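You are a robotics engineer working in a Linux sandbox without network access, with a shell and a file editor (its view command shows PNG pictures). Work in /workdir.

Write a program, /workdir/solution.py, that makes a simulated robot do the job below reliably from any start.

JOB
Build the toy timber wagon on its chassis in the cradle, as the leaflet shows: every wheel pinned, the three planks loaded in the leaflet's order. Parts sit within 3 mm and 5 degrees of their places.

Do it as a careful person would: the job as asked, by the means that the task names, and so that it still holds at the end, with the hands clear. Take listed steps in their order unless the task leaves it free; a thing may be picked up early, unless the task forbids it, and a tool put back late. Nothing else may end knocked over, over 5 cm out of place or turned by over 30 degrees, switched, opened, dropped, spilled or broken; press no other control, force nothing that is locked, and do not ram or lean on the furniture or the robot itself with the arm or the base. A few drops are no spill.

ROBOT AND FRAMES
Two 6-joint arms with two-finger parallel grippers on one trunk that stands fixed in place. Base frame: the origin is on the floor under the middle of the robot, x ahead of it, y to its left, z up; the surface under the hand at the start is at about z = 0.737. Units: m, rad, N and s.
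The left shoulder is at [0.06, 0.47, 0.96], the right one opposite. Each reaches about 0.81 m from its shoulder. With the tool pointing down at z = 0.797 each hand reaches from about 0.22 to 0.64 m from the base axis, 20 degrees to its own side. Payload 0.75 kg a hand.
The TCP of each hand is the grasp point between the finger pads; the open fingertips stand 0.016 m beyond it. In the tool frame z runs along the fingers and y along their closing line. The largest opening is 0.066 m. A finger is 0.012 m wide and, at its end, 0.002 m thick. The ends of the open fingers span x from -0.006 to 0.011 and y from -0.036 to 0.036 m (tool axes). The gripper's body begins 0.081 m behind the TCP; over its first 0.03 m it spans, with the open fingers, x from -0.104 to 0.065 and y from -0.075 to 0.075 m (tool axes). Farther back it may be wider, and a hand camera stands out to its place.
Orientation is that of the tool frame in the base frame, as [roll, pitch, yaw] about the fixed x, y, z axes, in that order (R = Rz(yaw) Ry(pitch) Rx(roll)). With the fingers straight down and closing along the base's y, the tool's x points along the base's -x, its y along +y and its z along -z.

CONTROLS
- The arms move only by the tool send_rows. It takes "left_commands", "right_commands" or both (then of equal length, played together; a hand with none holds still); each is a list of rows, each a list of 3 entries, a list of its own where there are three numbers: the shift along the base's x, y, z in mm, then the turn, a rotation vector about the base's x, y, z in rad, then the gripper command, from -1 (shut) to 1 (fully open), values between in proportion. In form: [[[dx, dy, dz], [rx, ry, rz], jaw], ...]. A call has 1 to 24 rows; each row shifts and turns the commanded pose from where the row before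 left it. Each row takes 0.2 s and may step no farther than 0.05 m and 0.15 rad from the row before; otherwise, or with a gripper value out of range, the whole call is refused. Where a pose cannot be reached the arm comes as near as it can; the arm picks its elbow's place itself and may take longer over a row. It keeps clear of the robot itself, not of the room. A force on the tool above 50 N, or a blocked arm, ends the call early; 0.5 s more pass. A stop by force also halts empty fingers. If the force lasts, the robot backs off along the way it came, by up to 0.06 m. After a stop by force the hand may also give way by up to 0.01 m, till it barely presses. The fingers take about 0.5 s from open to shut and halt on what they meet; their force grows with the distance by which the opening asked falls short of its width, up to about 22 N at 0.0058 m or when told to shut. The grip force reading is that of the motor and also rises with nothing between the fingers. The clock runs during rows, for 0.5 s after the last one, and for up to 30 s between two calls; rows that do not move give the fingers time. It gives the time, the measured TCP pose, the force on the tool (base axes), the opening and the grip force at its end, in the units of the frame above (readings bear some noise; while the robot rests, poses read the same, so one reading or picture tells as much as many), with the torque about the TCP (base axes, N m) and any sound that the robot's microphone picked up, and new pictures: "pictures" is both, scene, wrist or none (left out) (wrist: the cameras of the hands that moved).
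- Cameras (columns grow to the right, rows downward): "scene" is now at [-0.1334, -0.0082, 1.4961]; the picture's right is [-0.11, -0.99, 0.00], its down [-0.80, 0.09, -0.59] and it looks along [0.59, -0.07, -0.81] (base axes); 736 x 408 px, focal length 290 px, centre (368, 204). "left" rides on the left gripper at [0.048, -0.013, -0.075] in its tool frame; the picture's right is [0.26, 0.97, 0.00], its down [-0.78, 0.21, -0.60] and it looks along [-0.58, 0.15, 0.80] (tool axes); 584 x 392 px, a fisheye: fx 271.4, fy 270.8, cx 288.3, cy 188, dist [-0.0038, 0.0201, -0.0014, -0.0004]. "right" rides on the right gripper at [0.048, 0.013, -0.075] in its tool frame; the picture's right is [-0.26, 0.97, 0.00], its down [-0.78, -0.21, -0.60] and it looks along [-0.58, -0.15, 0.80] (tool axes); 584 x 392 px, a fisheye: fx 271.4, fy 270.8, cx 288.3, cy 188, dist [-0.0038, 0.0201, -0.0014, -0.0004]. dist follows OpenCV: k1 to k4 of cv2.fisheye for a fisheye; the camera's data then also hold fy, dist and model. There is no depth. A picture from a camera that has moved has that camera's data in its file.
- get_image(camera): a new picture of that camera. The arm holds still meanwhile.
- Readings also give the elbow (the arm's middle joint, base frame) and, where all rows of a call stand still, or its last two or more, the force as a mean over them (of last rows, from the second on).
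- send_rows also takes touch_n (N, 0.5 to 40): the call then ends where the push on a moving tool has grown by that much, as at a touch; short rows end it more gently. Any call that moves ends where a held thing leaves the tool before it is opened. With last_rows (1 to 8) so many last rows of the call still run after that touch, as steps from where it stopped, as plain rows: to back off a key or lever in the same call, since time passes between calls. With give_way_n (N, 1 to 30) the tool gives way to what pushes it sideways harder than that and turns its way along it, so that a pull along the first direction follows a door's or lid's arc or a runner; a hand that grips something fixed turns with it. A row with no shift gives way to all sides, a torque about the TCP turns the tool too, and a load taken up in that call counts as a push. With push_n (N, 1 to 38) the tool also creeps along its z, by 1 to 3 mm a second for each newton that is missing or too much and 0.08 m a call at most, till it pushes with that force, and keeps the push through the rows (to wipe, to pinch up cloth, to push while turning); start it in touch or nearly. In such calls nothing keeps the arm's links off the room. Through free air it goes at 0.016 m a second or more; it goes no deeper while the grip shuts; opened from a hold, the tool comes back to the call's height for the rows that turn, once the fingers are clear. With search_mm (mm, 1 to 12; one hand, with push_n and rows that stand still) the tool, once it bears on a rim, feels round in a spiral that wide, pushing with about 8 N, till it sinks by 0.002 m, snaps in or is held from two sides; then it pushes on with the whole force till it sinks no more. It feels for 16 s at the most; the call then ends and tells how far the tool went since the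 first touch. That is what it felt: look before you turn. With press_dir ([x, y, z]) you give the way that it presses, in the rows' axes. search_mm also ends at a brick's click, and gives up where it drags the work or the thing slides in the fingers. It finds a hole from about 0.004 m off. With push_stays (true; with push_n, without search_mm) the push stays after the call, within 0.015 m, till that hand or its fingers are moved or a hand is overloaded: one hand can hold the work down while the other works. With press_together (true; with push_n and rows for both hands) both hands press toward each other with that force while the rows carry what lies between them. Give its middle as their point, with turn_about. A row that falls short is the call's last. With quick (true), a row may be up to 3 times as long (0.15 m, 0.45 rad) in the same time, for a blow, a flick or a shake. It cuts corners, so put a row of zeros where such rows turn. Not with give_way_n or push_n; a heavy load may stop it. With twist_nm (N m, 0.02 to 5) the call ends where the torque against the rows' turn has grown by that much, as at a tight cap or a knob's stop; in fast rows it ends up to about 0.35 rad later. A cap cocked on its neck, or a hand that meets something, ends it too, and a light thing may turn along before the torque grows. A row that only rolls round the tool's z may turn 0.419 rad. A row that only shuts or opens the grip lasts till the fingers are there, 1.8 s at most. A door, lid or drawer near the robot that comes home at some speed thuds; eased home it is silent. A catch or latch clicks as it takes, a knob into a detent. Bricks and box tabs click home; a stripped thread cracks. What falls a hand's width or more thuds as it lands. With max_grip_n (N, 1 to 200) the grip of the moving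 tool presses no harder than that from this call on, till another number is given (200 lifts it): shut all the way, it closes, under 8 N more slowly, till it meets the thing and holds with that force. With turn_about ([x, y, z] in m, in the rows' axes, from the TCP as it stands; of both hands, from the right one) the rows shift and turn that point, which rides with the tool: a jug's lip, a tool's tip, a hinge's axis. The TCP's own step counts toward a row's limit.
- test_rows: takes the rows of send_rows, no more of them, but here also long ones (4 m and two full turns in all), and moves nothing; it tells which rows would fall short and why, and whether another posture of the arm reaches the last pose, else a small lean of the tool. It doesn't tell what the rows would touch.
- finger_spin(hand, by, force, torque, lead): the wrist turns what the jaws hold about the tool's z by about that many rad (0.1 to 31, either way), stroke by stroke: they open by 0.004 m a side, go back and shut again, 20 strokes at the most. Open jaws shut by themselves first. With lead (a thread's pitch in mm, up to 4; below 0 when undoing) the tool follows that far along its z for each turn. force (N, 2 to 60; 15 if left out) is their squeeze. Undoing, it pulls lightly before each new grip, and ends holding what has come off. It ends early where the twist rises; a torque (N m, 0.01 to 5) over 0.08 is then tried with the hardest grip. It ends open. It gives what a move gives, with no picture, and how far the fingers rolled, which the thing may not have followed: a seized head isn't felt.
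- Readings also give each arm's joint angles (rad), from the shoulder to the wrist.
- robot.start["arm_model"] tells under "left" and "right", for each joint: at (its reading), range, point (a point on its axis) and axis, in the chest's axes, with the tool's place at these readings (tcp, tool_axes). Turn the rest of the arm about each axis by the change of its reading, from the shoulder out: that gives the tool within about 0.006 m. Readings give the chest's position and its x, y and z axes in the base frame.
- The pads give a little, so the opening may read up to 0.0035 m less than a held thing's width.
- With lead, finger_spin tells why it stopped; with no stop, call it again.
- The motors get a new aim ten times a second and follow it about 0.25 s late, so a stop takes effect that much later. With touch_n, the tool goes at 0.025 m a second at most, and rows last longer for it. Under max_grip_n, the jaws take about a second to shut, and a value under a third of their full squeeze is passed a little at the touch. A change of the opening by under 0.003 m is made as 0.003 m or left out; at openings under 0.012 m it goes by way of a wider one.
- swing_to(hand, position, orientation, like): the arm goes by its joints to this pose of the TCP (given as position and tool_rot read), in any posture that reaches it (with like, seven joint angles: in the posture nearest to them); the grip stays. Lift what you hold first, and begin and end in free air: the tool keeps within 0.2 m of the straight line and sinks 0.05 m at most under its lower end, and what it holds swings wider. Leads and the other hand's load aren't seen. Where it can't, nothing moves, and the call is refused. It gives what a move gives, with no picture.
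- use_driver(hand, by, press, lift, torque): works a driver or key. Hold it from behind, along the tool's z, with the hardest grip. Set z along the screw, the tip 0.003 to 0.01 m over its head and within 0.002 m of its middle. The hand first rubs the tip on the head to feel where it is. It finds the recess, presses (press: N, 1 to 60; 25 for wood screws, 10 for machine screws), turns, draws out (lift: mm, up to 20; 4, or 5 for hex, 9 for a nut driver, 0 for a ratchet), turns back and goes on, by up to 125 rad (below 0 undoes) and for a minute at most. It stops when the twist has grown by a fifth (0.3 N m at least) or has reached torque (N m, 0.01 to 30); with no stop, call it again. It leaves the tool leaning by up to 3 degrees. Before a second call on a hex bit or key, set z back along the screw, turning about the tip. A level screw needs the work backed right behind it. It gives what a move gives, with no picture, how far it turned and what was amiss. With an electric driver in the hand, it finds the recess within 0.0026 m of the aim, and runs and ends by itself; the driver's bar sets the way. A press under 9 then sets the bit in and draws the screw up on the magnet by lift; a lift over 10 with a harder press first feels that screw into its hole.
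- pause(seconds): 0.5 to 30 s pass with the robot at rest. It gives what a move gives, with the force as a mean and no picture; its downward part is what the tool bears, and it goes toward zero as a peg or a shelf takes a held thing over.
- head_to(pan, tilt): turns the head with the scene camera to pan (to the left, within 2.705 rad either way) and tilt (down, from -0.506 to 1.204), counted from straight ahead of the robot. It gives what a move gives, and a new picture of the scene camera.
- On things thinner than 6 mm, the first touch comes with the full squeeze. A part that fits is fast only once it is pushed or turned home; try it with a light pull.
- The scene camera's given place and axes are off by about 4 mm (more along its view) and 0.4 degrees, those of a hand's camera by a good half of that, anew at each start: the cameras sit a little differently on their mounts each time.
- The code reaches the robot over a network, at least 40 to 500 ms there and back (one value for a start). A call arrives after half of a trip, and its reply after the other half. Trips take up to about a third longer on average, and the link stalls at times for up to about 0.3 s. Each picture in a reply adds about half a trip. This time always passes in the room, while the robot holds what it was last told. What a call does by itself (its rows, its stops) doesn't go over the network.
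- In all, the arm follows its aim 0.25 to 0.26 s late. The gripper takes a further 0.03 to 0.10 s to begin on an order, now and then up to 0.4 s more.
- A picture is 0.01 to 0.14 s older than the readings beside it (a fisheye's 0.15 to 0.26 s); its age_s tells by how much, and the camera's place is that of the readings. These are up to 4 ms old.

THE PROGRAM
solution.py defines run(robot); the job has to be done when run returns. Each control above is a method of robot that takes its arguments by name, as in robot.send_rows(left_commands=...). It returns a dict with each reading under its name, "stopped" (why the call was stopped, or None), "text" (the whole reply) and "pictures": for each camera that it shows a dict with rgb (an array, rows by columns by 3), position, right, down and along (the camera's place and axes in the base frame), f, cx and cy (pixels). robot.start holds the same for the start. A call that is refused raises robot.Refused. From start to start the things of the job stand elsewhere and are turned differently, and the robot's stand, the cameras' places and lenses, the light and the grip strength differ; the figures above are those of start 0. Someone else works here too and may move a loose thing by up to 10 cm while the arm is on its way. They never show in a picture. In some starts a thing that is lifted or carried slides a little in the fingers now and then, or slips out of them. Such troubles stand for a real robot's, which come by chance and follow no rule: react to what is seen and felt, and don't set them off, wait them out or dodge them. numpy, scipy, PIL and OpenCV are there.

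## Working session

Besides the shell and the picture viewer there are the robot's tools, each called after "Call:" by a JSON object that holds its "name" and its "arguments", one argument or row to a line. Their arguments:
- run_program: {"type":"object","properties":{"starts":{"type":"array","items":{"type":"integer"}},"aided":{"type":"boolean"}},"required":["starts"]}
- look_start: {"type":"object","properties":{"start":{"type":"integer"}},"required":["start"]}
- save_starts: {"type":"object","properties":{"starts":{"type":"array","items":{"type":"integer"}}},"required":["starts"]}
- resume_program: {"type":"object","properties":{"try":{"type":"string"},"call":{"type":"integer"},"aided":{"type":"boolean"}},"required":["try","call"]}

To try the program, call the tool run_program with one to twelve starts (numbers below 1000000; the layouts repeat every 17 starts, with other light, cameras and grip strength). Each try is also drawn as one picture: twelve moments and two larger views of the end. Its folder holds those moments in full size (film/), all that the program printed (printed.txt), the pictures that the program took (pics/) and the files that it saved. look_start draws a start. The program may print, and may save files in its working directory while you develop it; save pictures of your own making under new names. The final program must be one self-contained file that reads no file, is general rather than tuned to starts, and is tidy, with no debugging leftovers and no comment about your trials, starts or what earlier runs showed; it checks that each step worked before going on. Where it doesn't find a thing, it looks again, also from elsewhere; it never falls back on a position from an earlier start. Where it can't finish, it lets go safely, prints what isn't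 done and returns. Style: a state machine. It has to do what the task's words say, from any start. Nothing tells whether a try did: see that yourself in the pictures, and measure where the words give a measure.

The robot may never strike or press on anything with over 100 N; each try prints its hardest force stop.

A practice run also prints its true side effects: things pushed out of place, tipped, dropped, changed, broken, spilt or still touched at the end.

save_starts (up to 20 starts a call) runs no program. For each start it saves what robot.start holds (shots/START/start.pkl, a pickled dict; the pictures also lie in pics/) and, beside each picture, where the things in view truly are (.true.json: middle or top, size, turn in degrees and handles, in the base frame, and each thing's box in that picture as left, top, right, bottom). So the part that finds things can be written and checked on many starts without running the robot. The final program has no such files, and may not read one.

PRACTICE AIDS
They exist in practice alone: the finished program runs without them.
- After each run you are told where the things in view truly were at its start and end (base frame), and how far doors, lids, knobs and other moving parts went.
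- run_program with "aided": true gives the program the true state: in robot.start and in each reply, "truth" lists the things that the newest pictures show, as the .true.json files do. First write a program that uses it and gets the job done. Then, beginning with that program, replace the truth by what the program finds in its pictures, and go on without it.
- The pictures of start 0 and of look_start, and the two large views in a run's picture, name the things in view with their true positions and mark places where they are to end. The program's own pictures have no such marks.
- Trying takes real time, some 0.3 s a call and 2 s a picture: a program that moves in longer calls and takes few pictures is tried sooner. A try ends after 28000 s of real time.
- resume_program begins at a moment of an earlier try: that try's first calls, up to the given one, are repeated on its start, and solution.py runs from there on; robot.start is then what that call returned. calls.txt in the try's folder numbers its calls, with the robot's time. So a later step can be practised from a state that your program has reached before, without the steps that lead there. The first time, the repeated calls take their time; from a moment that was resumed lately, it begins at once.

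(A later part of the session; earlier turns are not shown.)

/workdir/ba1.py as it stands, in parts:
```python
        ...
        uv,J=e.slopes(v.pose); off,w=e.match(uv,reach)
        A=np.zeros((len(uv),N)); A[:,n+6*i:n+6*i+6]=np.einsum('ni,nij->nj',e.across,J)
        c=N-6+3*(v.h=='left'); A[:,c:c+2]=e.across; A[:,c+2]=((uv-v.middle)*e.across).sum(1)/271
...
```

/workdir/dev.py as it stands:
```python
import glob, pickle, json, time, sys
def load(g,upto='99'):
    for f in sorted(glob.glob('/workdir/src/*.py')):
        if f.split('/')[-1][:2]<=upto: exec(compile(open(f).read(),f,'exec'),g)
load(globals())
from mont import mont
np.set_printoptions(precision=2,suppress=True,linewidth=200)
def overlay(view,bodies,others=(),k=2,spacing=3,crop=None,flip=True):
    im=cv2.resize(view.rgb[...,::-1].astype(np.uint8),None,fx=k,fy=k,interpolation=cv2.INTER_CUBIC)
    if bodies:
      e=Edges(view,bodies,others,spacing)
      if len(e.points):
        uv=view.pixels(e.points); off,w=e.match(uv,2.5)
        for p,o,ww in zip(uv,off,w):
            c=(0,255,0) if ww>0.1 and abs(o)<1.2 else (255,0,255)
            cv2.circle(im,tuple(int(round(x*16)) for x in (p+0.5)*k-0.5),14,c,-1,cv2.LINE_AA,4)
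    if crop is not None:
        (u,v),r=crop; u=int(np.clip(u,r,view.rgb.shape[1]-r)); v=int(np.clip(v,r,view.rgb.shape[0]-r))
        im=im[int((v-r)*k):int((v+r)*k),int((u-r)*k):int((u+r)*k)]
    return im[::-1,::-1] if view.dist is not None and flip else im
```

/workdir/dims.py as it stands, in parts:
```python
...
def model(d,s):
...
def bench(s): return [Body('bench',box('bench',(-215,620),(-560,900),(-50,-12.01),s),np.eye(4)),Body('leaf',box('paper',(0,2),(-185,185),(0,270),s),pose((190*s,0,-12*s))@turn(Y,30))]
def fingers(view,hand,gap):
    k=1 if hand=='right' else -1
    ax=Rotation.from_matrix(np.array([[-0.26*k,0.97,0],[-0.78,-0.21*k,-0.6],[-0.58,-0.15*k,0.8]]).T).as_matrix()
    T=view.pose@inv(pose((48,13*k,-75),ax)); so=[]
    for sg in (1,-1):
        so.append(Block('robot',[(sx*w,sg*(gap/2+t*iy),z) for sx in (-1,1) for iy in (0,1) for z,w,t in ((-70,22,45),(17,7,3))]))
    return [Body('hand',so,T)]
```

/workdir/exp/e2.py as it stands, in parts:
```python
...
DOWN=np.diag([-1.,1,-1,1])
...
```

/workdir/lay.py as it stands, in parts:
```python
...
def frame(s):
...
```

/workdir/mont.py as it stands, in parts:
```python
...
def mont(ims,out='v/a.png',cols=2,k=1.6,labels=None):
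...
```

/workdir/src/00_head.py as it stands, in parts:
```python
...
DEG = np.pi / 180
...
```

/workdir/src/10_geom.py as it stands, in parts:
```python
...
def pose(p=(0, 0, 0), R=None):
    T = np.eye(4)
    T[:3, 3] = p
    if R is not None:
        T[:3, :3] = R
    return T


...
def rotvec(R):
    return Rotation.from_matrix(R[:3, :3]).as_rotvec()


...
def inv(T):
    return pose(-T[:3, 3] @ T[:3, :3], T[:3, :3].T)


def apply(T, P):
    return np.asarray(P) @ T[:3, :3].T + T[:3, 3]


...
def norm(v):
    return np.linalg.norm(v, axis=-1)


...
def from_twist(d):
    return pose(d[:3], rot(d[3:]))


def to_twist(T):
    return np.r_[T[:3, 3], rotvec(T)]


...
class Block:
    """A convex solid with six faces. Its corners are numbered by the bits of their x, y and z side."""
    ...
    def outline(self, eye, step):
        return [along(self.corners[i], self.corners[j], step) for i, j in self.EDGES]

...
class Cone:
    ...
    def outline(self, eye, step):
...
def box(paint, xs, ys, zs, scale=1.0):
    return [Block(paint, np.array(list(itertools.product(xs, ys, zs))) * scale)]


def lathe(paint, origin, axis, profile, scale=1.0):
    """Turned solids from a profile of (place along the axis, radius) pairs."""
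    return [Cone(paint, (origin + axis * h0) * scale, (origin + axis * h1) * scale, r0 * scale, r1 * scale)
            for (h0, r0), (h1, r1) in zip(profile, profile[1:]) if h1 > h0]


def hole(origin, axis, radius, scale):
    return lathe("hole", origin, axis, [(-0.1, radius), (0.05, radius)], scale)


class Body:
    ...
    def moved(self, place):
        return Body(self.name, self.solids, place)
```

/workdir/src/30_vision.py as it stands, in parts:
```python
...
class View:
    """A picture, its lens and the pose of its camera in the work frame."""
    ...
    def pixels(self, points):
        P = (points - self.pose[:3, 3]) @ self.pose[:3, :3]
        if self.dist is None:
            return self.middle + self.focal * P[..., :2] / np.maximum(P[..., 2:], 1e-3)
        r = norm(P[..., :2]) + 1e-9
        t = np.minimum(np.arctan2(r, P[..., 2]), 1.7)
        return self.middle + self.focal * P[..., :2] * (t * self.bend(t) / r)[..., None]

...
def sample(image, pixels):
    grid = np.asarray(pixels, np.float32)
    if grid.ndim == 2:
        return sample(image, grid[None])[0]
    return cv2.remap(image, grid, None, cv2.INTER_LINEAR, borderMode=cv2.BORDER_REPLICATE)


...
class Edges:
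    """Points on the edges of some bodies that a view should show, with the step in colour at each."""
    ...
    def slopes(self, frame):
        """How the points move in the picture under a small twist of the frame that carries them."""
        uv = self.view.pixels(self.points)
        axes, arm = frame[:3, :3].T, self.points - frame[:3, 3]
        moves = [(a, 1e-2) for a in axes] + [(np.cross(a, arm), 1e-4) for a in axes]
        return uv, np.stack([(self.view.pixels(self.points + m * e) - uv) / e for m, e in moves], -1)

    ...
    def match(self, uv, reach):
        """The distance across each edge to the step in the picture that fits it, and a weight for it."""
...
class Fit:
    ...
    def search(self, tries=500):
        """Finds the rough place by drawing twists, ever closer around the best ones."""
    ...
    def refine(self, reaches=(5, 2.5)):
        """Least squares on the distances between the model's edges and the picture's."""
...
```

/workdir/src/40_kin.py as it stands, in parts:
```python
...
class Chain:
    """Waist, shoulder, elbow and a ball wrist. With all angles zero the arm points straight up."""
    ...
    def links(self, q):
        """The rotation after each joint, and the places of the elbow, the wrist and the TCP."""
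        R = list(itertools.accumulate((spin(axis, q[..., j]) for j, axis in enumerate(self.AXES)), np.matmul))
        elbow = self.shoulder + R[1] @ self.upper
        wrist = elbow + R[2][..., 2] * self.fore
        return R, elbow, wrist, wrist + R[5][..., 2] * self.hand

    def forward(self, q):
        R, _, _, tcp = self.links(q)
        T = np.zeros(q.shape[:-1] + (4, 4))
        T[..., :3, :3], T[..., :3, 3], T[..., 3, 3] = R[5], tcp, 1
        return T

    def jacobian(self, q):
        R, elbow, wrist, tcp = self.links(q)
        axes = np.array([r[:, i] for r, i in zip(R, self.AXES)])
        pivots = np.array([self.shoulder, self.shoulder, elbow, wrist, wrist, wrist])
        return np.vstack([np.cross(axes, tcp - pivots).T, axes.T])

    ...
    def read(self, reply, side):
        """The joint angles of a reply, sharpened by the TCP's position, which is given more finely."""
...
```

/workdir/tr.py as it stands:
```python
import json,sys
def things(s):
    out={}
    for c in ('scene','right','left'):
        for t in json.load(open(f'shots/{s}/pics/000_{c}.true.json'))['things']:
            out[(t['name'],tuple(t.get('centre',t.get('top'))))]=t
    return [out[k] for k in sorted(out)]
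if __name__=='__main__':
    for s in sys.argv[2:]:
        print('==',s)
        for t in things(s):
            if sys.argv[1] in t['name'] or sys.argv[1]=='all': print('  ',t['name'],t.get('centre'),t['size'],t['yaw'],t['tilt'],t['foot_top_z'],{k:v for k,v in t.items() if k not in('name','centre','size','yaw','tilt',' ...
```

View /workdir/v/a.png

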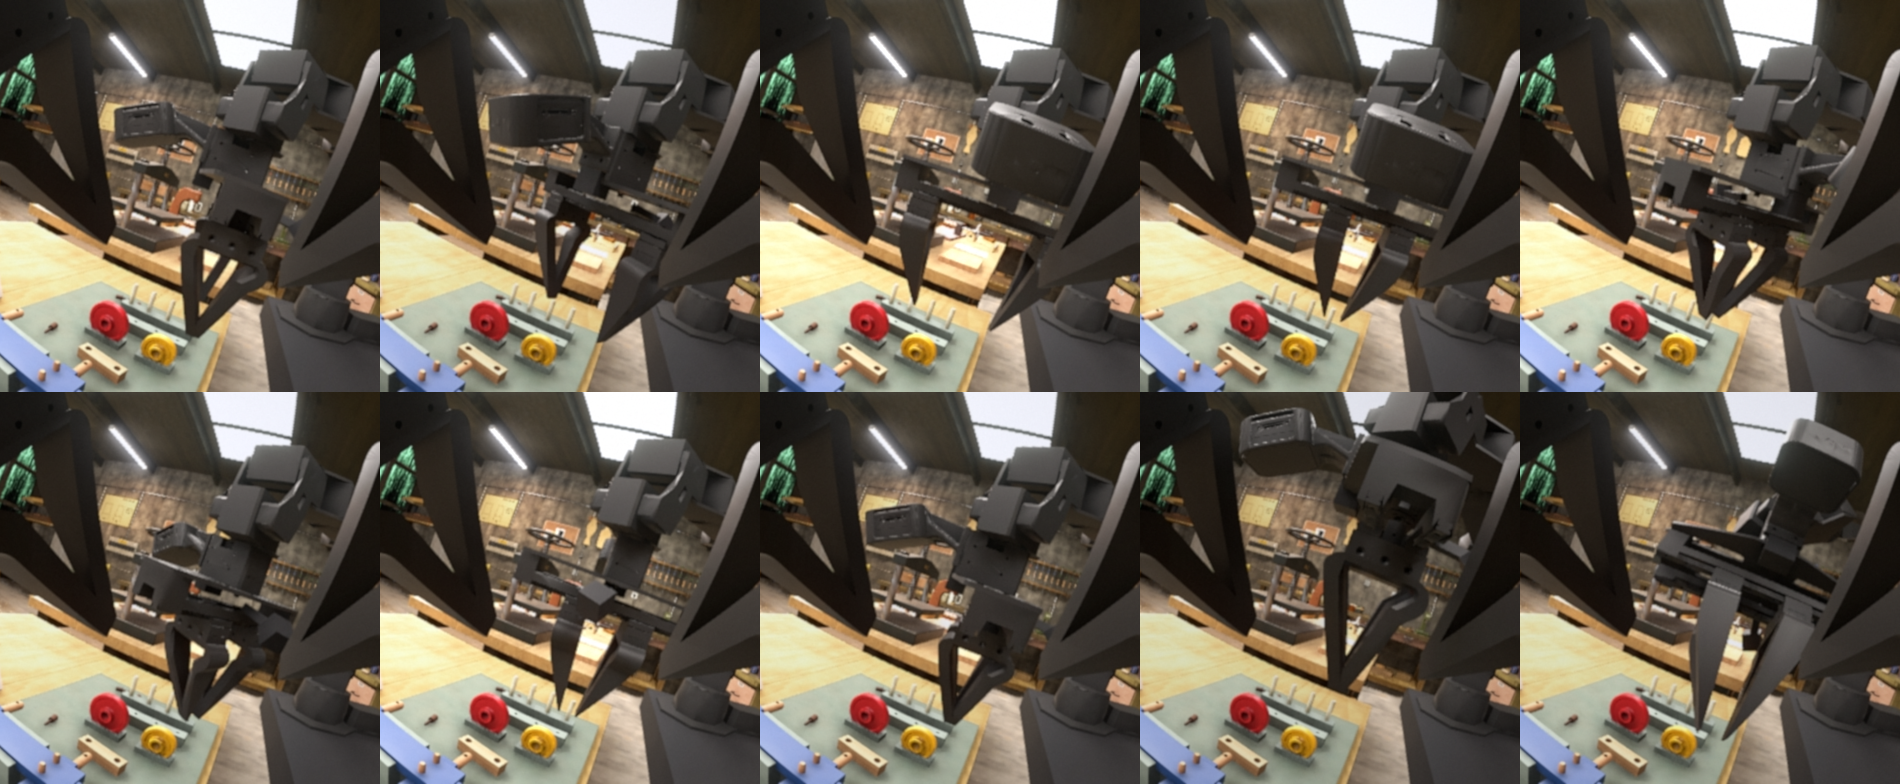

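```bash
cd /workdir
cat > t5.py <<'E'
from dims import *
rd=lambda r,h:pose(np.array(r[h+'_position'])*1000,Rotation.from_euler('xyz',r[h+'_tool_rot']).as_matrix())
M={'left':[],'right':[]}; acc={}
xs,zs=np.meshgrid(np.arange(-25,55,0.125),np.arange(-80,25,0.125))
for s in list(range(20))+[34,35]:
    r=pickle.load(open(f'shots/{s}/start.pkl','rb'))
    for h in M:
        v=View(r['pictures'][h]); v.pose=inv(rd(r,h))@v.told; M[h].append(np.r_[v.pose[:3,3],rotvec(v.pose)/DEG,v.focal,v.middle,v.dist*100])
        for sg in (1,-1):
            uv=v.pixels(np.dstack([xs,xs*0+sg*33,zs])); im=sample(v.rgb,uv)
            acc.setdefault((h,sg),[]).append(im)
for h in M: print(h,np.mean(M[h],0),'\n',np.std(M[h],0))
ims=[]
for k in (('left',1),('right',-1)):
    im=(np.clip(np.median(acc[k],0)[...,::-1]/150,0,1)**0.7*255).astype(np.uint8).copy()
    for x in range(-20,55,10): cv2.line(im,((x+25)*8,0),((x+25)*8,900),(0,255,0) if x==0 else (0,140,0),1)
    for z in range(-80,25,10): cv2.line(im,(0,(z+80)*8),(900,(z+80)*8),(0,255,0) if z==0 else (0,140,0),1)
    ims.append(im)
mont(ims,k=0.9)
E
python3 t5.py
```

```text
left [ 46.93 -12.11 -76.17 -31.16 -23.97  72.44 271.4  270.8  287.8  187.5   -0.38   2.01  -0.14  -0.04] 
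 [0.12 0.13 0.15 0.05 0.08 0.06 0.   0.   0.   0.   0.   0.   0.   0.  ]
right [ 48.19  13.28 -74.17 -25.69 -33.35 100.8  271.4  270.8  287.8  187.5   -0.38   2.01  -0.14  -0.04] 
 [0.15 0.13 0.19 0.06 0.07 0.05 0.   0.   0.   0.   0.   0.   0.   0.  ]
```

View /workdir/v/a.png

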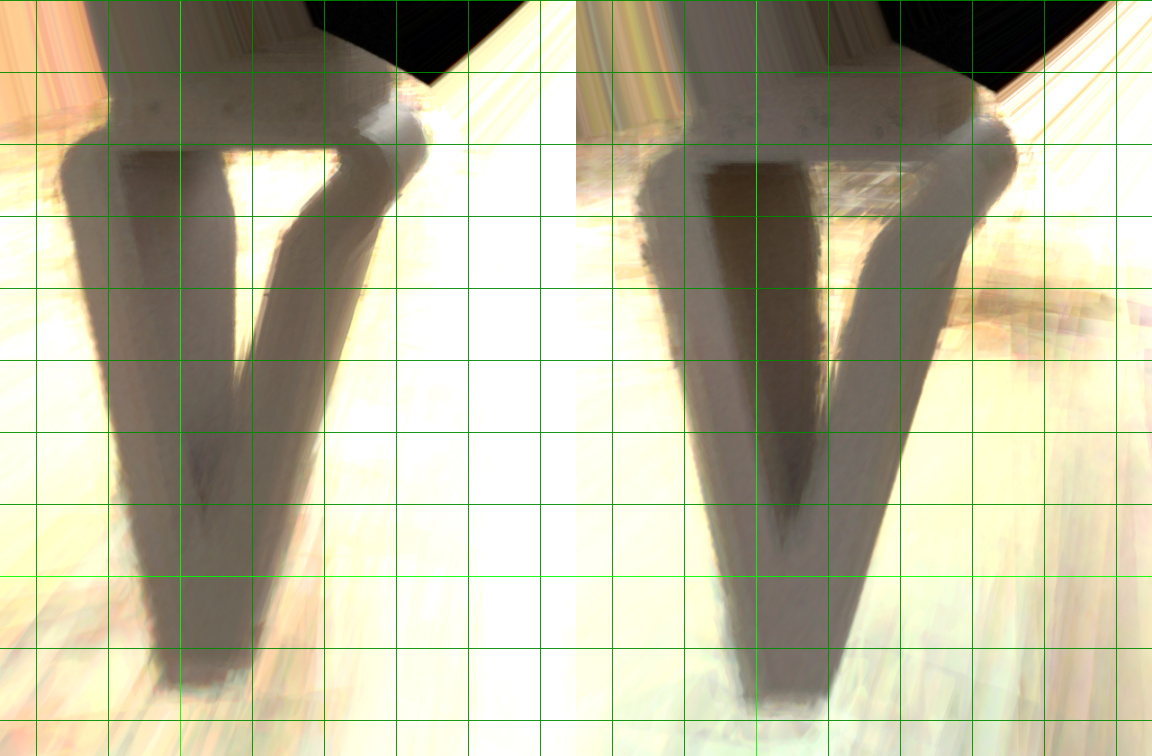

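```bash
cd /workdir; cat > src/20_model.py <<'E'


# ---------------------------------------------------------------- models of the kit and the hand
# The kit's sizes are those of its drawing; one scale, measured at the start, applies to all of them.

LENS_CIRCLE = 290
COLOURS = {"room": (120, 110, 100), "robot": (40, 38, 38), "finger": (42, 40, 38), "board": (125, 145, 130),
           "fixture": (145, 162, 155), "bench": (205, 170, 110), "paper": (225, 220, 215), "blue": (80, 115, 200),
           "wood": (235, 190, 145), "hole": (45, 35, 30), "yellow": (240, 190, 40), "red": (205, 45, 50),
           "pin": (110, 72, 62), "stake": (235, 228, 210), "dark": (125, 88, 70), "pale": (240, 215, 160),
           "reddish": (210, 120, 75)}
PAINT = {name: number for number, name in enumerate(COLOURS)}
TINTS = np.log(np.array(list(COLOURS.values())) + 14.0) @ np.array([(0.3, 1, 0), (0.5, -1, -1), (0.2, 0, 1)])
TINT_WEIGHT = np.array([0.45, 1, 1])

AXLES = ((-38, 32), (98, 40))
AXLE_END, SHOULDER, PIN_HOLE, DECK, STAKE_HOLE = 89, 42, 78, 66, 28.5
RACK_X, PIN_RACK, STAKE_RACK, RACK_TOP = (-115, -70, -25, 20), -275, -340, 24
BOARD_X, BOARD_Y, BENCH = (-185, 155), (-430, 430), -12
ORIGIN = np.zeros(3)


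def chassis_solids(s):
    solids = box("blue", (-72, 132), (-22, 22), (52, DECK), s) + box("blue", (-102, -72), (-8, 8), (54, 64), s)
    solids += hole((-93, 0, 64), Z, 3, s)
    for x, z in AXLES:
        solids += box("blue", (x - 11, x + 11), (-SHOULDER, SHOULDER), (z - 11, 52), s)
        for side in (1, -1):
            solids += lathe("wood", (x, 0, z), side * Y, [(SHOULDER, 7), (AXLE_END - 4, 7), (AXLE_END, 4.8)], s)
            solids += hole((x, side * PIN_HOLE, z + 7), Z, 2.5, s)
            solids += lathe("wood", (x, side * 12, DECK), Z, [(0, 4), (8, 4), (12, 2.8)], s)
    return solids


def jig_solids(s):
    solids = box("board", BOARD_X, BOARD_Y, (BENCH, 0), s) + box("fixture", (-18, 78), (-22, 22), (0, 52), s)
    for side in (1, -1):
        solids += box("fixture", (-10, 70), (side * 22.5, side * 34), (0, 62), s)
        for x, half in ((-100, 33), (0, 36.6)):
            solids += box("fixture", (x - half, x + half), (side * 190, side * 220), (0, 12), s)
    for y in (PIN_RACK, STAKE_RACK):
        solids += box("fixture", (-133, 38), (y - 13, y + 13), (0, RACK_TOP), s)
    for x in RACK_X:
        solids += hole((x, PIN_RACK, RACK_TOP), Z, 2.7, s) + hole((x, STAKE_RACK, RACK_TOP), Z, 5.3, s)
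    return solids


def finger_solids(gap, paint="finger", grow=0.0):
    return [Block(paint, [(xs[i] + grow * (2 * i - 1), side * (gap / 2 + ys[j] + grow * (2 * j - 1)), z)
                          for i in (0, 1) for j in (0, 1)
                          for z, xs, ys in ((-45, (-14.5, 26), (0, 15)), (16 + grow, (-2.5, 9.5), (0, 1.5)))])
            for side in (1, -1)]
E
cat > t6.py <<'E'
from dims import *
from lay import frame
rd=lambda r,h:pose(np.array(r[h+'_position'])*1000,Rotation.from_euler('xyz',r[h+'_tool_rot']).as_matrix())
dd=pickle.load(open('data/dims.pkl','rb'))[0]
def world(n):
    T,o,R,w=frame(n); s=w/0.41; R=Rotation.from_matrix(R).as_matrix()
    return pose(o*1000,R),s,[Body('c',chassis_solids(s),np.eye(4)),Body('j',jig_solids(s),np.eye(4)),Body('p',model(dd,s)['parts'],np.eye(4))]
def locate(rep,h,B,s,bodies):
    v=View(rep['pictures'][h]); v.pose=inv(B)@v.told; tool=inv(B)@rd(rep,h)
    for sp in ((6,6,6,3,3,5),(4,4,4,1.5,1.5,1.5)):
        v.hand=fingers(v,h,rep[h+'_finger_gap']*1000)
        f=Fit([v],bodies,bench(s),tool,sp,4).search().refine()
        v.pose=inv(f.motion)@v.pose
    return v,f
if __name__=='__main__':
    out=[]
    for n in list(range(20))+[34,35]:
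        B,s,bodies=world(n); reps=[pickle.load(open(f'shots/{n}/start.pkl','rb'))]
        if n in (14,9,11,12): reps+=[e['rep'] for e in pickle.load(open(f'data/wave{n}.pkl','rb'))[1:(88 if n==9 else 135)]]
        if n==14: reps+=[e['rep'] for e in pickle.load(open(f'data/tour14.pkl','rb'))[1:]]
        for i,rep in enumerate(reps):
            for h in ('left','right'):
                if h in rep['pictures']:
                    v,f=locate(rep,h,B,s,bodies)
                    if i==0: print(n,h,'%.2f %d %.2f'%(f.found,f.count,f.rms),(to_twist(inv(rd(rep,h))@B@v.pose@inv(v.told)@rd(rep,h))*[1,1,1,57,57,57]).round(1),end=' | ' if h=='left' else '\n')
                    c=Chain(reps[0]['arm_model'][h],reps[0]['chest position'])
                    out.append(dict(n=n,i=i,h=h,cam=B@v.pose,q=c.read(rep,h),found=f.found,count=f.count,gap=rep[h+'_finger_gap']*1000,mount=inv(rd(rep,h))@v.told,pic=rep['pictures'][h],cov=f.cov))
    pickle.dump(out,open('/tmp/loc.pkl','wb'))
E
python3 t6.py
cat > t7.py <<'E'
from t6 import *
O=pickle.load(open('/tmp/loc.pkl','rb'))
d=dict(a0=-2.5,a1=9.5,t0=1.5,b0=-14.5,b1=25,t1=15,c0=0,c1=0)
def fb(d,gap): return Body('f',[Block('finger',[(xs[i],side*(gap/2+ys[j]),z) for i in (0,1) for j in (0,1) for z,xs,ys in ((-45,(d['b0'],d['b1']),(d['c1'],d['t1'])),(16,(d['a0'],d['a1']),(d['c0'],d['t0'])))]) for side in (1,-1)],np.eye(4))
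def others(gap): return [Body('b',sum((box('robot',(-18,35),(k*(gap/2-0.3),k*(gap/2+20)),(-90,-44)) for k in (1,-1)),[])+box('board',(-3000,3000),(-3000,3000),(200,210))+box('board',(-300,-290),(-3000,3000),(-2000,210)),np.eye(4))]
V=[];mounts={}
for o in O:
    if o['i']>0 and o['gap']>60 and o['i']%5: continue
    v=View(o['pic']); v.k=(o['n'],o['h']); v.gap=o['gap']; v.m0=o['mount']
    if v.k not in mounts:
        v.pose=o['mount']; f=Fit([v],[fb(d,v.gap)],others(v.gap),v.pose,(2,2,2,.25,.25,.25),2).search().refine(); mounts[v.k]=inv(f.motion)@v.pose
    V.append(v)
keys=list(mounts); names=list(d); n=len(names)
for reach in (6,4,3,2,2):
    N=n+6*len(keys); H=np.zeros((N,N)); H[:n,:n]+=np.eye(n)*0.1; g=np.zeros(N); tot=[]; seen=set()
    for v in V:
        c=n+6*keys.index(v.k); v.pose=mounts[v.k]; b=fb(d,v.gap)
        if v.k not in seen:
            seen.add(v.k); W=np.array([2,2,2,.25*DEG,.25*DEG,.25*DEG])**-2; H[c:c+6,c:c+6]+=np.diag(W); g[c:c+6]+=W*to_twist(inv(v.m0)@v.pose)
        e=Edges(v,[b],others(v.gap),2); uv,J=e.slopes(v.pose); off,w=e.match(uv,reach)
        A=np.zeros((len(uv),N)); A[:,c:c+6]=np.einsum('ni,nij->nj',e.across,J)
        for j in (0,1):
            idx=np.flatnonzero(e.source[:,1]==j); C=b.solids[j].corners; E=np.array(Block.EDGES); a,bb=C[E[:,0]],C[E[:,1]]
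            t=((e.points[idx,None]-a)*(bb-a)).sum(-1)/((bb-a)**2).sum(-1); k=norm(a+t[...,None]*(bb-a)-e.points[idx,None]).argmin(1); t=t[np.arange(len(idx)),k][:,None]
            for m,nm in enumerate(names):
                C2=fb(dict(d,**{nm:d[nm]+0.01}),v.gap).solids[j].corners
                A[idx,m]=((v.pixels(C2[E[k,0]]*(1-t)+C2[E[k,1]]*t)-uv[idx])*e.across[idx]).sum(1)/0.01
        w=w/(1+(off/(0.5*reach))**2)**2; H+=(A.T*w)@A; g+=(A.T*w)@off; tot.append(np.sqrt(w@off**2/w.sum()))
    x=np.linalg.solve(H,g)
    for k,a in zip(names,x): d[k]+=a
    for i,k in enumerate(keys): mounts[k]=mounts[k]@inv(from_twist(x[n+6*i:n+6*i+6]))
print(np.mean(tot),{k:round(float(a),2) for k,a in d.items()},np.sqrt(np.diag(np.linalg.inv(H)))[:n+6])
for h in ('left','right'):
    E=np.array([np.r_[mounts[k][:3,3],rotvec(inv(v.m0)@mounts[k])/DEG] for k in keys if k[1]==h for v in [next(v for v in V if v.k==k)]]); print(h,E.mean(0),E.std(0))
pickle.dump(mounts,open('data/mounts.pkl','wb'))
S=[v for v in V if v.gap<60]; S=[V[0],V[7],S[1],S[3]]
for v in S: v.pose=mounts[v.k]
mont([overlay(v,[fb(d,v.gap)],others(v.gap),k=2,crop=((290,210),130)) for v in S],cols=4,k=0.9)
E
python3 t7.py
```

```text
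0 left 0.74 471 0.38 [ 4.6  2.3 -1.   2.5  3.5 -1.4] | 0 right 0.79 598 0.39 [-3.   0.8  1.1  1.1 -0.9 -3.3]
1 left 0.84 729 0.33 [-4.4  2.9  2.2 -1.5 -1.8  2.8] | 1 right 0.74 472 0.39 [-0.1 -0.9 -1.8 -2.3  2.3  2.2]
2 left 0.79 545 0.42 [-3.2  3.2 -1.9 -3.5 -0.2 -0.6] | 2 right 0.84 633 0.38 [-1.   0.3  0.2  0.2 -0.5  2. ]
3 left 0.75 590 0.39 [  0.5 -10.1   2.4  -0.   -2.9  -0. ] | 3 right 0.73 451 0.32 [-4.8  1.1  1.4  1.4 -0.6  2.4]
4 left 0.88 745 0.33 [-0.5  0.   6.5  0.6 -0.9 -2.8] | 4 right 0.76 482 0.38 [ 0.8  1.1 -5.4 -2.1 -0.1 -2.5]
5 left 0.88 901 0.36 [-0.4 -2.1  1.8 -2.4 -4.  -0.9] | 5 right 0.85 559 0.37 [ 4.   0.2 -1.3 -1.7  1.1  1.7]
6 left 0.84 729 0.33 [ 0.1  2.9  0.9 -1.2  0.9 -1.1] | 6 right 0.82 468 0.39 [-1.3 -4.  -3.7  1.3  0.6 -3.5]
7 left 0.83 689 0.35 [ 1.   5.8 -1.6 -2.1  1.6  6.6] | 7 right 0.79 413 0.39 [-2.2 -7.7 -0.2 -1.4  3.5  1.2]
8 left 0.78 606 0.39 [ 8.5 -4.7 -2.7  1.2 -0.4 -0.4] | 8 right 0.81 588 0.31 [-1.9  4.5 -1.1  3.4 -5.6 -0.2]
9 left 0.87 748 0.40 [ 3.4  3.3  0.4  1.1  2.7 -0.7] | 9 right 0.83 493 0.32 [-3.8  0.9  1.   2.5 -3.2  0.6]
10 left 0.83 679 0.36 [ 0.9  0.1 -0.7  1.3  1.8  2.2] | 10 right 0.79 565 0.40 [-1.3 -0.8 -1.8 -0.1  0.9 -4.4]
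11 left 0.86 730 0.35 [ 4.6 -4.5  0.9 -0.6 -3.1  1.8] | 11 right 0.82 593 0.34 [-2.8  2.7  1.7 -0.7 -1.2 -0.4]
12 left 0.89 746 0.34 [ 0.8  3.9 -3.8  1.6  2.5 -2.2] | 12 right 0.74 511 0.43 [-0.8 -6.4 -3.1 -0.6  2.   1.3]
13 left 0.87 681 0.33 [2.3 1.7 0.2 0.5 0.7 0.4] | 13 right 0.80 483 0.32 [-2.9 -2.6 -0.8  2.3 -1.   2.4]
14 left 0.67 526 0.44 [ 0.1  3.8 -0.2  1.2  3.6 -2.2] | 14 right 0.79 607 0.37 [-3.7 -0.4 -1.3  3.8 -2.3 -7.1]
15 left 0.82 535 0.41 [-0.   0.4  3.2 -1.2 -0.8 -2.4] | 15 right 0.75 446 0.38 [-1.6  2.2  0.2 -0.4 -1.2 -2.7]
16 left 0.83 914 0.34 [-1.2 -2.8  1.8 -0.2 -2.2 -1.4] | 16 right 0.87 626 0.35 [-6.  -0.7  4.2  2.7 -0.9  1.2]
17 left 0.81 539 0.32 [ 3.8  2.5  0.7  2.1  3.4 -1.1] | 17 right 0.83 585 0.38 [-1.1  0.8 -0.5  0.6 -0.9 -3.2]
18 left 0.78 618 0.38 [-6.4  3.4  4.3 -2.1 -1.7  2.6] | 18 right 0.75 493 0.44 [ 1.2  0.3 -3.5 -2.   1.9  2.1]
19 left 0.87 780 0.35 [-2.9  5.2  4.6 -3.3 -0.8 -1.4] | 19 right 0.85 639 0.45 [ 0.2  0.9  2.8 -0.2 -0.6  2. ]
34 left 0.71 494 0.35 [ 2.1  2.6  0.8  2.   3.7 -0.7] | 34 right 0.78 546 0.41 [-0.8 -1.9 -4.4  1.1 -0.8 -3.1]
35 left 0.80 656 0.40 [-3.1  3.2 -0.7 -2.2 -1.6  2.8] | 35 right 0.80 516 0.35 [ 0.7 -0.9 -0.3 -1.7  2.2  2.4]Traceback (most recent call last):
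  File "/workdir/t7.py", line 20, in <module>
    e=Edges(v,[b],others(v.gap),2); uv,J=e.slopes(v.pose); off,w=e.match(uv,reach)
                                                                 ~~~~~~~^^^^^^^^^^
  File "/workdir/src/30_vision.py", line 132, in match
    rgb, tint = (sum(sample(im, line + k * beside) for k in (-1, 0, 1)) / 3
    ^^^^^^^^^
  File "/workdir/src/30_vision.py", line 132, in <genexpr>
    rgb, tint = (sum(sample(im, line + k * beside) for k in (-1, 0, 1)) / 3
                 ~~~^^^^^^^^^^^^^^^^^^^^^^^^^^^^^^^^^^^^^^^^^^^^^^^^^^^
  File "/workdir/src/30_vision.py", line 132, in <genexpr>
    rgb, tint = (sum(sample(im, line + k * beside) for k in (-1, 0, 1)) / 3
                     ~~~~~~^^^^^^^^^^^^^^^^^^^^^^^
  File "/workdir/src/30_vision.py", line 58, in sample
    return cv2.remap(image, grid, None, cv2.INTER_LINEAR, borderMode=cv2.BORDER_REPLICATE)
           ~~~~~~~~~^^^^^^^^^^^^^^^^^^^^^^^^^^^^^^^^^^^^^^^^^^^^^^^^^^^^^^^^^^^^^^^^^^^^^^
cv2.error: OpenCV(4.12.0) /io/opencv/modules/imgproc/src/imgwarp.cpp:1703: error: (-215:Assertion failed) !_map1.empty() in function 'remap'
```

View /workdir/v/a.png

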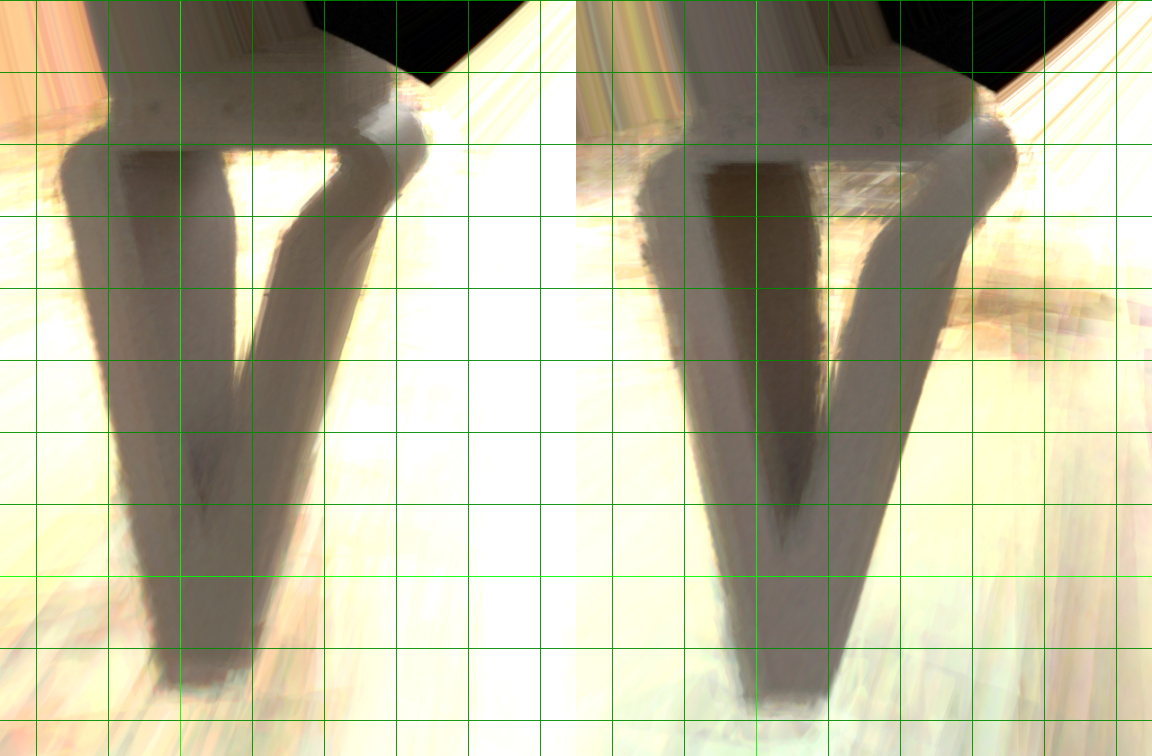

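```bash
cd /workdir; sed -i "s/    if o\['i'\]>0 and o\['gap'\]>60 and o\['i'\]%5: continue/    if (o['i']>0 and o['gap']>60 and o['i']%5) or o['gap']<8: continue/" t7.py; python3 t7.py
cat > t8.py <<'E'
from t6 import *
O=pickle.load(open('/tmp/loc.pkl','rb')); mounts=pickle.load(open('data/mounts.pkl','rb'))
for n in (14,9,11,12):
  st=pickle.load(open(f'shots/{n}/start.pkl','rb'))
  for h in ('right','left'):
    c=Chain(st['arm_model'][h],st['chest position']); S=[o for o in O if o['n']==n and o['h']==h and o['found']>0.6 and o['count']>150]
    if len(S)<5: continue
    def tau(q):
        R,el,wr,tcp=c.links(q); ax=c.jacobian(q)[3:].T; pts=[(c.shoulder+el)/2,(el+wr)/2,(wr+tcp)/2]; ms=[0.8,0.74,0.95]
        piv=[c.shoulder,c.shoulder,el,wr,wr,wr]; frm=[0,0,1,2,2,2]
        return np.array([sum(np.cross(p-pv,-Z*9.81e-3*m)@a for p,m in zip(pts[f:],ms[f:])) for pv,a,f in zip(piv,ax,frm)])
    def res(x,raw=False):
        r=[]
        for o in S:
            T=c.forward(o['q']+x[:6]+x[12:18]*tau(o['q'])); M=o['cam']@inv(mounts[n,h]@from_twist(x[6:12]))
            r.append(np.r_[M[:3,3]-T[:3,3]-x[18:21],rotvec(M[:3,:3]@T[:3,:3].T)*200])
        return np.array(r) if raw else np.r_[np.ravel(r),x[6:9]/2,x[9:12]*200,x[12:18]*50,x[18:21]]
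    f=least_squares(res,np.zeros(21),loss='soft_l1'); r=res(f.x,True)
    print(n,h,len(S),'off',f.x[:6]/DEG,'mount',f.x[6:9],'comp',f.x[13:17]*1000,'b',f.x[18:],'rms',r.std(0))
    if n==14 and h=='right' or n==12 and h=='left':
        for o,a in zip(S,r): print('   ',o['i'],int(o['count']),a[:3],(np.linalg.solve(c.jacobian(o['q']),a/[1,1,1,200,200,200])*1000).round(1))
E
python3 t8.py
```

```text
0.16029426080124645 {'a0': -1.21, 'a1': 8.8, 't0': 1.48, 'b0': -22.38, 'b1': 21.22, 't1': 27.42, 'c0': 0.01, 'c1': 5.7} [0.312 0.309 0.1   0.346 0.331 0.537 0.051 0.095 0.293 0.326 0.25  0.002 0.003 0.001]
left [ 47.777 -12.347 -75.365   0.021   0.053  -0.101] [1.886 1.286 2.103 0.099 0.123 0.119]
right [ 47.337  12.663 -75.176  -0.009  -0.025   0.097] [1.613 1.296 1.875 0.098 0.158 0.138]
14 right 33 off [ 1.191  0.413 -0.691 -4.02   0.564 -5.516] mount [0.043 0.588 0.407] comp [ 0.299  0.696 -2.397 -2.219] b [-0.228  1.736  0.002] rms [1.832 0.925 2.328 1.041 1.65  0.71 ]
    0 607 [ 0.007  2.099 -0.794] [ 4.9  3.2 -2.  -2.3 -4.1  5.5]
    2 639 [ 0.817 -0.705  3.744] [-2.9 -5.2 -7.6  2.  17.  10.9]
    7 661 [ 1.443 -0.231  0.99 ] [-2.9 -2.3  0.2 -0.2 -3.2 -2.8]
    11 668 [ 1.418 -0.419 -0.032] [-2.  -0.9  2.  -3.7 -6.6 -0.6]
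    15 670 [-1.267 -0.258 -0.398] [ 1.1 -0.8  2.9  2.2  0.1  1.9]
    19 660 [-2.076  0.445 -0.604] [ 5.3 -0.3  2.7 -3.1  0.9 12.6]
    23 626 [-2.55  -0.083 -1.611] [ 1.8  1.3  3.2  7.5  2.3 -1.1]
    27 602 [-1.569 -0.412 -1.793] [ 1.2  1.6  3.7  2.  -0.6  1.7]
    31 612 [ 0.861 -0.171 -0.196] [-2.2  0.3  0.9  1.3 -4.4 -5. ]
    35 613 [ 1.15  -0.009  0.019] [-0.6 -0.3  1.2 -4.6 -6.2 -3. ]
    39 676 [ 0.083 -0.113 -0.078] [-0.2 -1.2  2.7 -0.7 -4.3 -0.6]
    46 499 [-6.177  0.364 -3.924] [  7.2  -1.4   1.3 -67.5  28.2  82. ]
    51 486 [ 1.374 -0.001  1.271] [  0.3  -0.5  -1.7 -19.7  -4.5  10.1]
    55 491 [ 2.22  -0.663  1.551] [-2.6 -0.6 -3.3 -8.8 -1.2  7.5]
    59 482 [-1.675  0.024 -1.334] [  4.   -0.3   4.2 -29.4  -2.6  35. ]
    63 465 [-0.42  -0.379 -0.774] [ 0.3  0.2  2.3 -3.1 -1.7  3.6]
    67 479 [-1.806  0.698 -1.544] [  3.8   0.6   3.5 -16.7  -2.   17.6]
    71 434 [-1.346 -0.132 -0.15 ] [  2.4  -2.6   2.2 -44.7   3.4  52.1]
    75 453 [ 0.788 -0.231  0.78 ] [ -0.2  -0.4  -1.4 -17.8  -1.1  13.6]
    79 481 [ 1.804 -0.566  1.408] [ -1.2  -0.6  -0.9 -13.3  -6.3   8.4]
    83 480 [2.671 0.284 2.84 ] [ -2.5  -1.6  -0.7  24.9 -11.7 -33.6]
    164 823 [-3.45  -1.685 -9.96 ] [  3.5 -18.5  71.4  -4.  -25.2   2.3]
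    165 916 [2.603 3.378 3.443] [  0.9   3.6 -18.5  -1.7  -0.3   0.3]
    166 506 [-2.636 -1.654 -3.011] [   1.9 -167.2  346.    -1.2 -171.7   16.2]
    167 759 [-0.354  0.364  0.796] [  0.5  16.6 -34.2   1.   28.5   3.6]
    168 686 [ 0.248 -0.105  0.329] [-0.2  1.8 -5.4 -3.3  7.5  3.5]
    169 640 [0.529 1.004 0.948] [  1.4   4.1 -11.3  -2.7   7.7   3.5]
    170 684 [ 0.317  0.031 -0.313] [-0.3 -0.4  2.5 -2.1 -5.1 -0.1]
    171 520 [ 0.04   0.926 -0.279] [ 3.2 -0.2  1.5 -3.5 -5.7  4.7]
    172 796 [-0.46  -0.115 -0.05 ] [ 0.7 -0.6  0.6 -2.   0.9  3.4]
    173 363 [-0.492  1.452 -0.051] [ 4.6 -2.2  3.5 -1.5 -5.8  3.9]
    174 301 [0.325 0.373 1.1  ] [ 0.1 -0.4 -3.3  0.3  3.4  1.5]
    175 586 [0.025 0.355 0.585] [ 0.3 -0.  -2.2  0.6  2.8  0.2]
14 left 16 off [ 1.503  0.04  -0.572 -3.877  1.129 -1.057] mount [0.214 1.069 0.132] comp [ 0.149  1.024  2.121 -1.161] b [ 0.335  1.217 -0.176] rms [0.515 1.337 0.874 0.728 0.488 0.41 ]
9 right 21 off [ 1.04   1.512 -1.762 -4.202  0.109  1.84 ] mount [ 2.202 -4.216 -0.158] comp [-2.237  3.993  2.997  6.022] b [-0.535  0.57  -0.173] rms [2.646 0.881 2.343 0.75  1.812 0.845]
11 right 21 off [ 0.091 -0.317  0.086 -0.434 -1.431 -0.52 ] mount [ 2.073 -1.284 -0.284] comp [-0.645  2.955 13.756  8.65 ] b [-0.359  0.397  0.047] rms [2.1   0.692 1.97  0.607 1.56  0.774]
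11 left 11 off [-1.428 -6.736  5.351  2.994 -0.875  1.166] mount [ 0.918 -0.243  0.304] comp [ 16.404 -27.004  -0.367  15.787] b [-0.093  0.08  -0.035] rms [1.151 2.299 1.403 1.423 2.552 0.522]
12 right 21 off [-0.736 -0.747 -0.92   2.156  0.789  0.325] mount [0.703 1.26  1.711] comp [ 0.63   5.736  3.678 -5.348] b [ 0.571 -0.055  0.126] rms [1.128 0.467 1.272 0.315 0.742 0.621]
12 left 11 off [  1.124 -10.955  -0.391  -2.622   1.786  -1.244] mount [0.05  1.616 0.873] comp [31.38  -1.135 -0.117 -2.443] b [ 0.061  0.265 -0.138] rms [1.521 1.44  1.635 1.241 1.257 0.825]
    0 746 [0.812 0.88  0.365] [ 3.1  2.  -3.9 -0.5  4.3  2.4]
    91 635 [-4.62   2.482  4.523] [  0.8 -17.4   2.1  -3.1  33.4  -0.1]
    96 625 [ 0.795 -2.079  0.69 ] [-2.5  0.3 -0.4 -3.6 -9.2 -5.4]
    100 677 [ 1.04  -1.281  0.017] [  0.4   1.    0.9  -7.8 -10.5   4.8]
    104 646 [-0.597  0.811 -1.822] [ 2.   3.   2.  -5.6 -0.5 10.5]
    108 609 [-1.076  0.98  -1.953] [ 1.2  3.   0.8 -2.7  4.8  8.6]
    112 679 [-0.829  0.87  -0.924] [ 1.  -0.8  4.6 -3.1 -2.1  4.4]
    116 852 [-0.233  1.218 -0.104] [ 0.2 -2.1  3.   8.8 -0.4  5.3]
    120 802 [ 0.387 -1.406  0.711] [ -0.1  -0.3   0.5 -12.3  -6.8   4.1]
    124 639 [ 0.414 -1.044  0.084] [ 0.3  1.2 -0.7 -9.3 -4.   5.7]
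    128 613 [ 0.479 -1.729 -0.157] [-0.9  2.5 -1.6 -8.7 -5.3  5.3]
```

View /workdir/v/a.png

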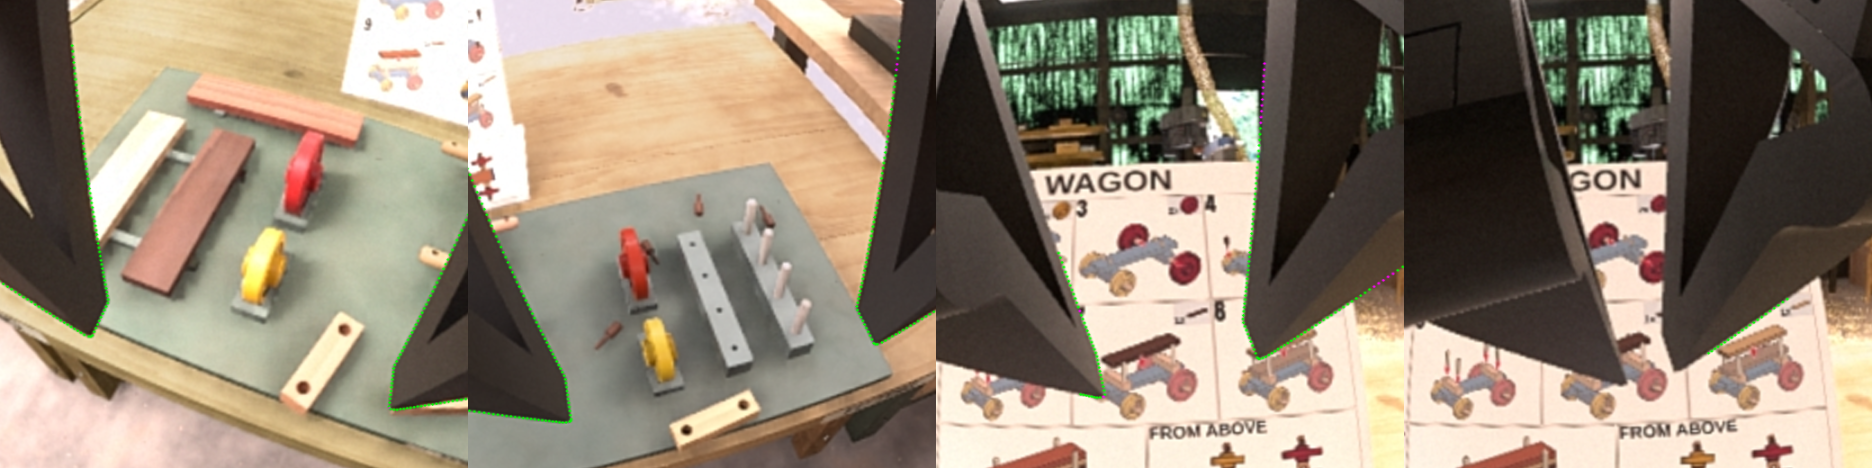

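```bash
cd /workdir; python3 - <<'E'
s=open('src/20_model.py').read()
s=s[:s.index('def finger_solids')]+'''def finger_solids(gap, paint="robot", grow=0.0):
    sections = ((-45, (-22.4, 21.2), (5.7, 27.4)), (TIP + grow, (-1.2, 8.8), (0, 1.5)))
    return [Block(paint, [(xs[i] + grow * (2 * i - 1), side * (gap / 2 + ys[j] + grow * (2 * j - 1)), z)
                          for i in (0, 1) for j in (0, 1) for z, xs, ys in sections]) for side in (1, -1)]


def palm_solids(gap):
    """The roots of the fingers and the rail that they run on."""
    solids = box("robot", (-27, 27), (-75, 75), (-103, -78))
    for side in (1, -1):
        solids += box("robot", (-25, 29), (side * (gap / 2 + 4.5), side * (gap / 2 + 30)), (-78, -44))
    return solids


def housing_solids(side):
    """The two cameras on a hand, and its motors up to the wrist."""
    return (box("robot", (42, 65), (side * 3, side * 27), (-95, -69))
            + box("robot", (27, 50), (side * 3, side * 18), (-103, -85))
            + box("robot", (-104, -55), (-22, 22), (-133, -95)) + box("robot", (-55, -20), (-15, 15), (-125, -100))
            + box("robot", (-25, 32), (-20, 20), (-215, -103)))
'''
s=s.replace("ORIGIN = np.zeros(3)","ORIGIN = np.zeros(3)\nTIP = 16")
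open('src/20_model.py','w').write(s)
E
cat > t9.py <<'E'
from t6 import *
L=pickle.load(open(f'data/wave14.pkl','rb')); G=[e for e in L if e['tag']=='grip']; B,s,bodies=world(14); st=L[0]['rep']
c=Chain(st['arm_model']['right'],st['chest position']); off=np.array([1.191,0.413,-0.691,-4.02,0.564,-5.516])*DEG
def wire(v,bodies,k=2):
    im=cv2.resize((np.clip(v.rgb[...,::-1]/255,0,1)**0.6*255).astype(np.uint8),None,fx=k,fy=k,interpolation=cv2.INTER_CUBIC)
    for b in bodies:
        for so in b.solids:
            for P,_ in so.outline(apply(inv(b.pose),v.pose[:3,3]),1):
                cv2.polylines(im,[((v.pixels(apply(b.pose,P))+.5)*k*16).astype(np.int32)],False,(0,255,0),1,cv2.LINE_AA,4)
    return im[::-1,::-1] if v.dist is not None else im
if __name__=='__main__':
  ims=[]
  for e in [G[i] for i in (0,3,6,8,9)]:
    rep=e['rep']; v,f=locate(rep,'left',B,s,bodies); T=inv(B)@c.forward(c.read(rep,'right')+off); g=rep['right_finger_gap']*1000
    ims.append(wire(v,[Body('h',finger_solids(g)+palm_solids(g)+housing_solids(1),T)])[40:740,380:980])
  v=View(pickle.load(open('data/tour14.pkl','rb'))[2]['rep']['pictures']['scene']); ims.append(wire(v,[Body('p',box('robot',(-300,170),(-620,620),(800,833)),np.eye(4))]+[b.moved(B@b.pose) for b in bench(s)],1)[:,100:700])
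  mont(ims,cols=3,k=1)
E
python3 t9.py
```

```text
(no output)
```

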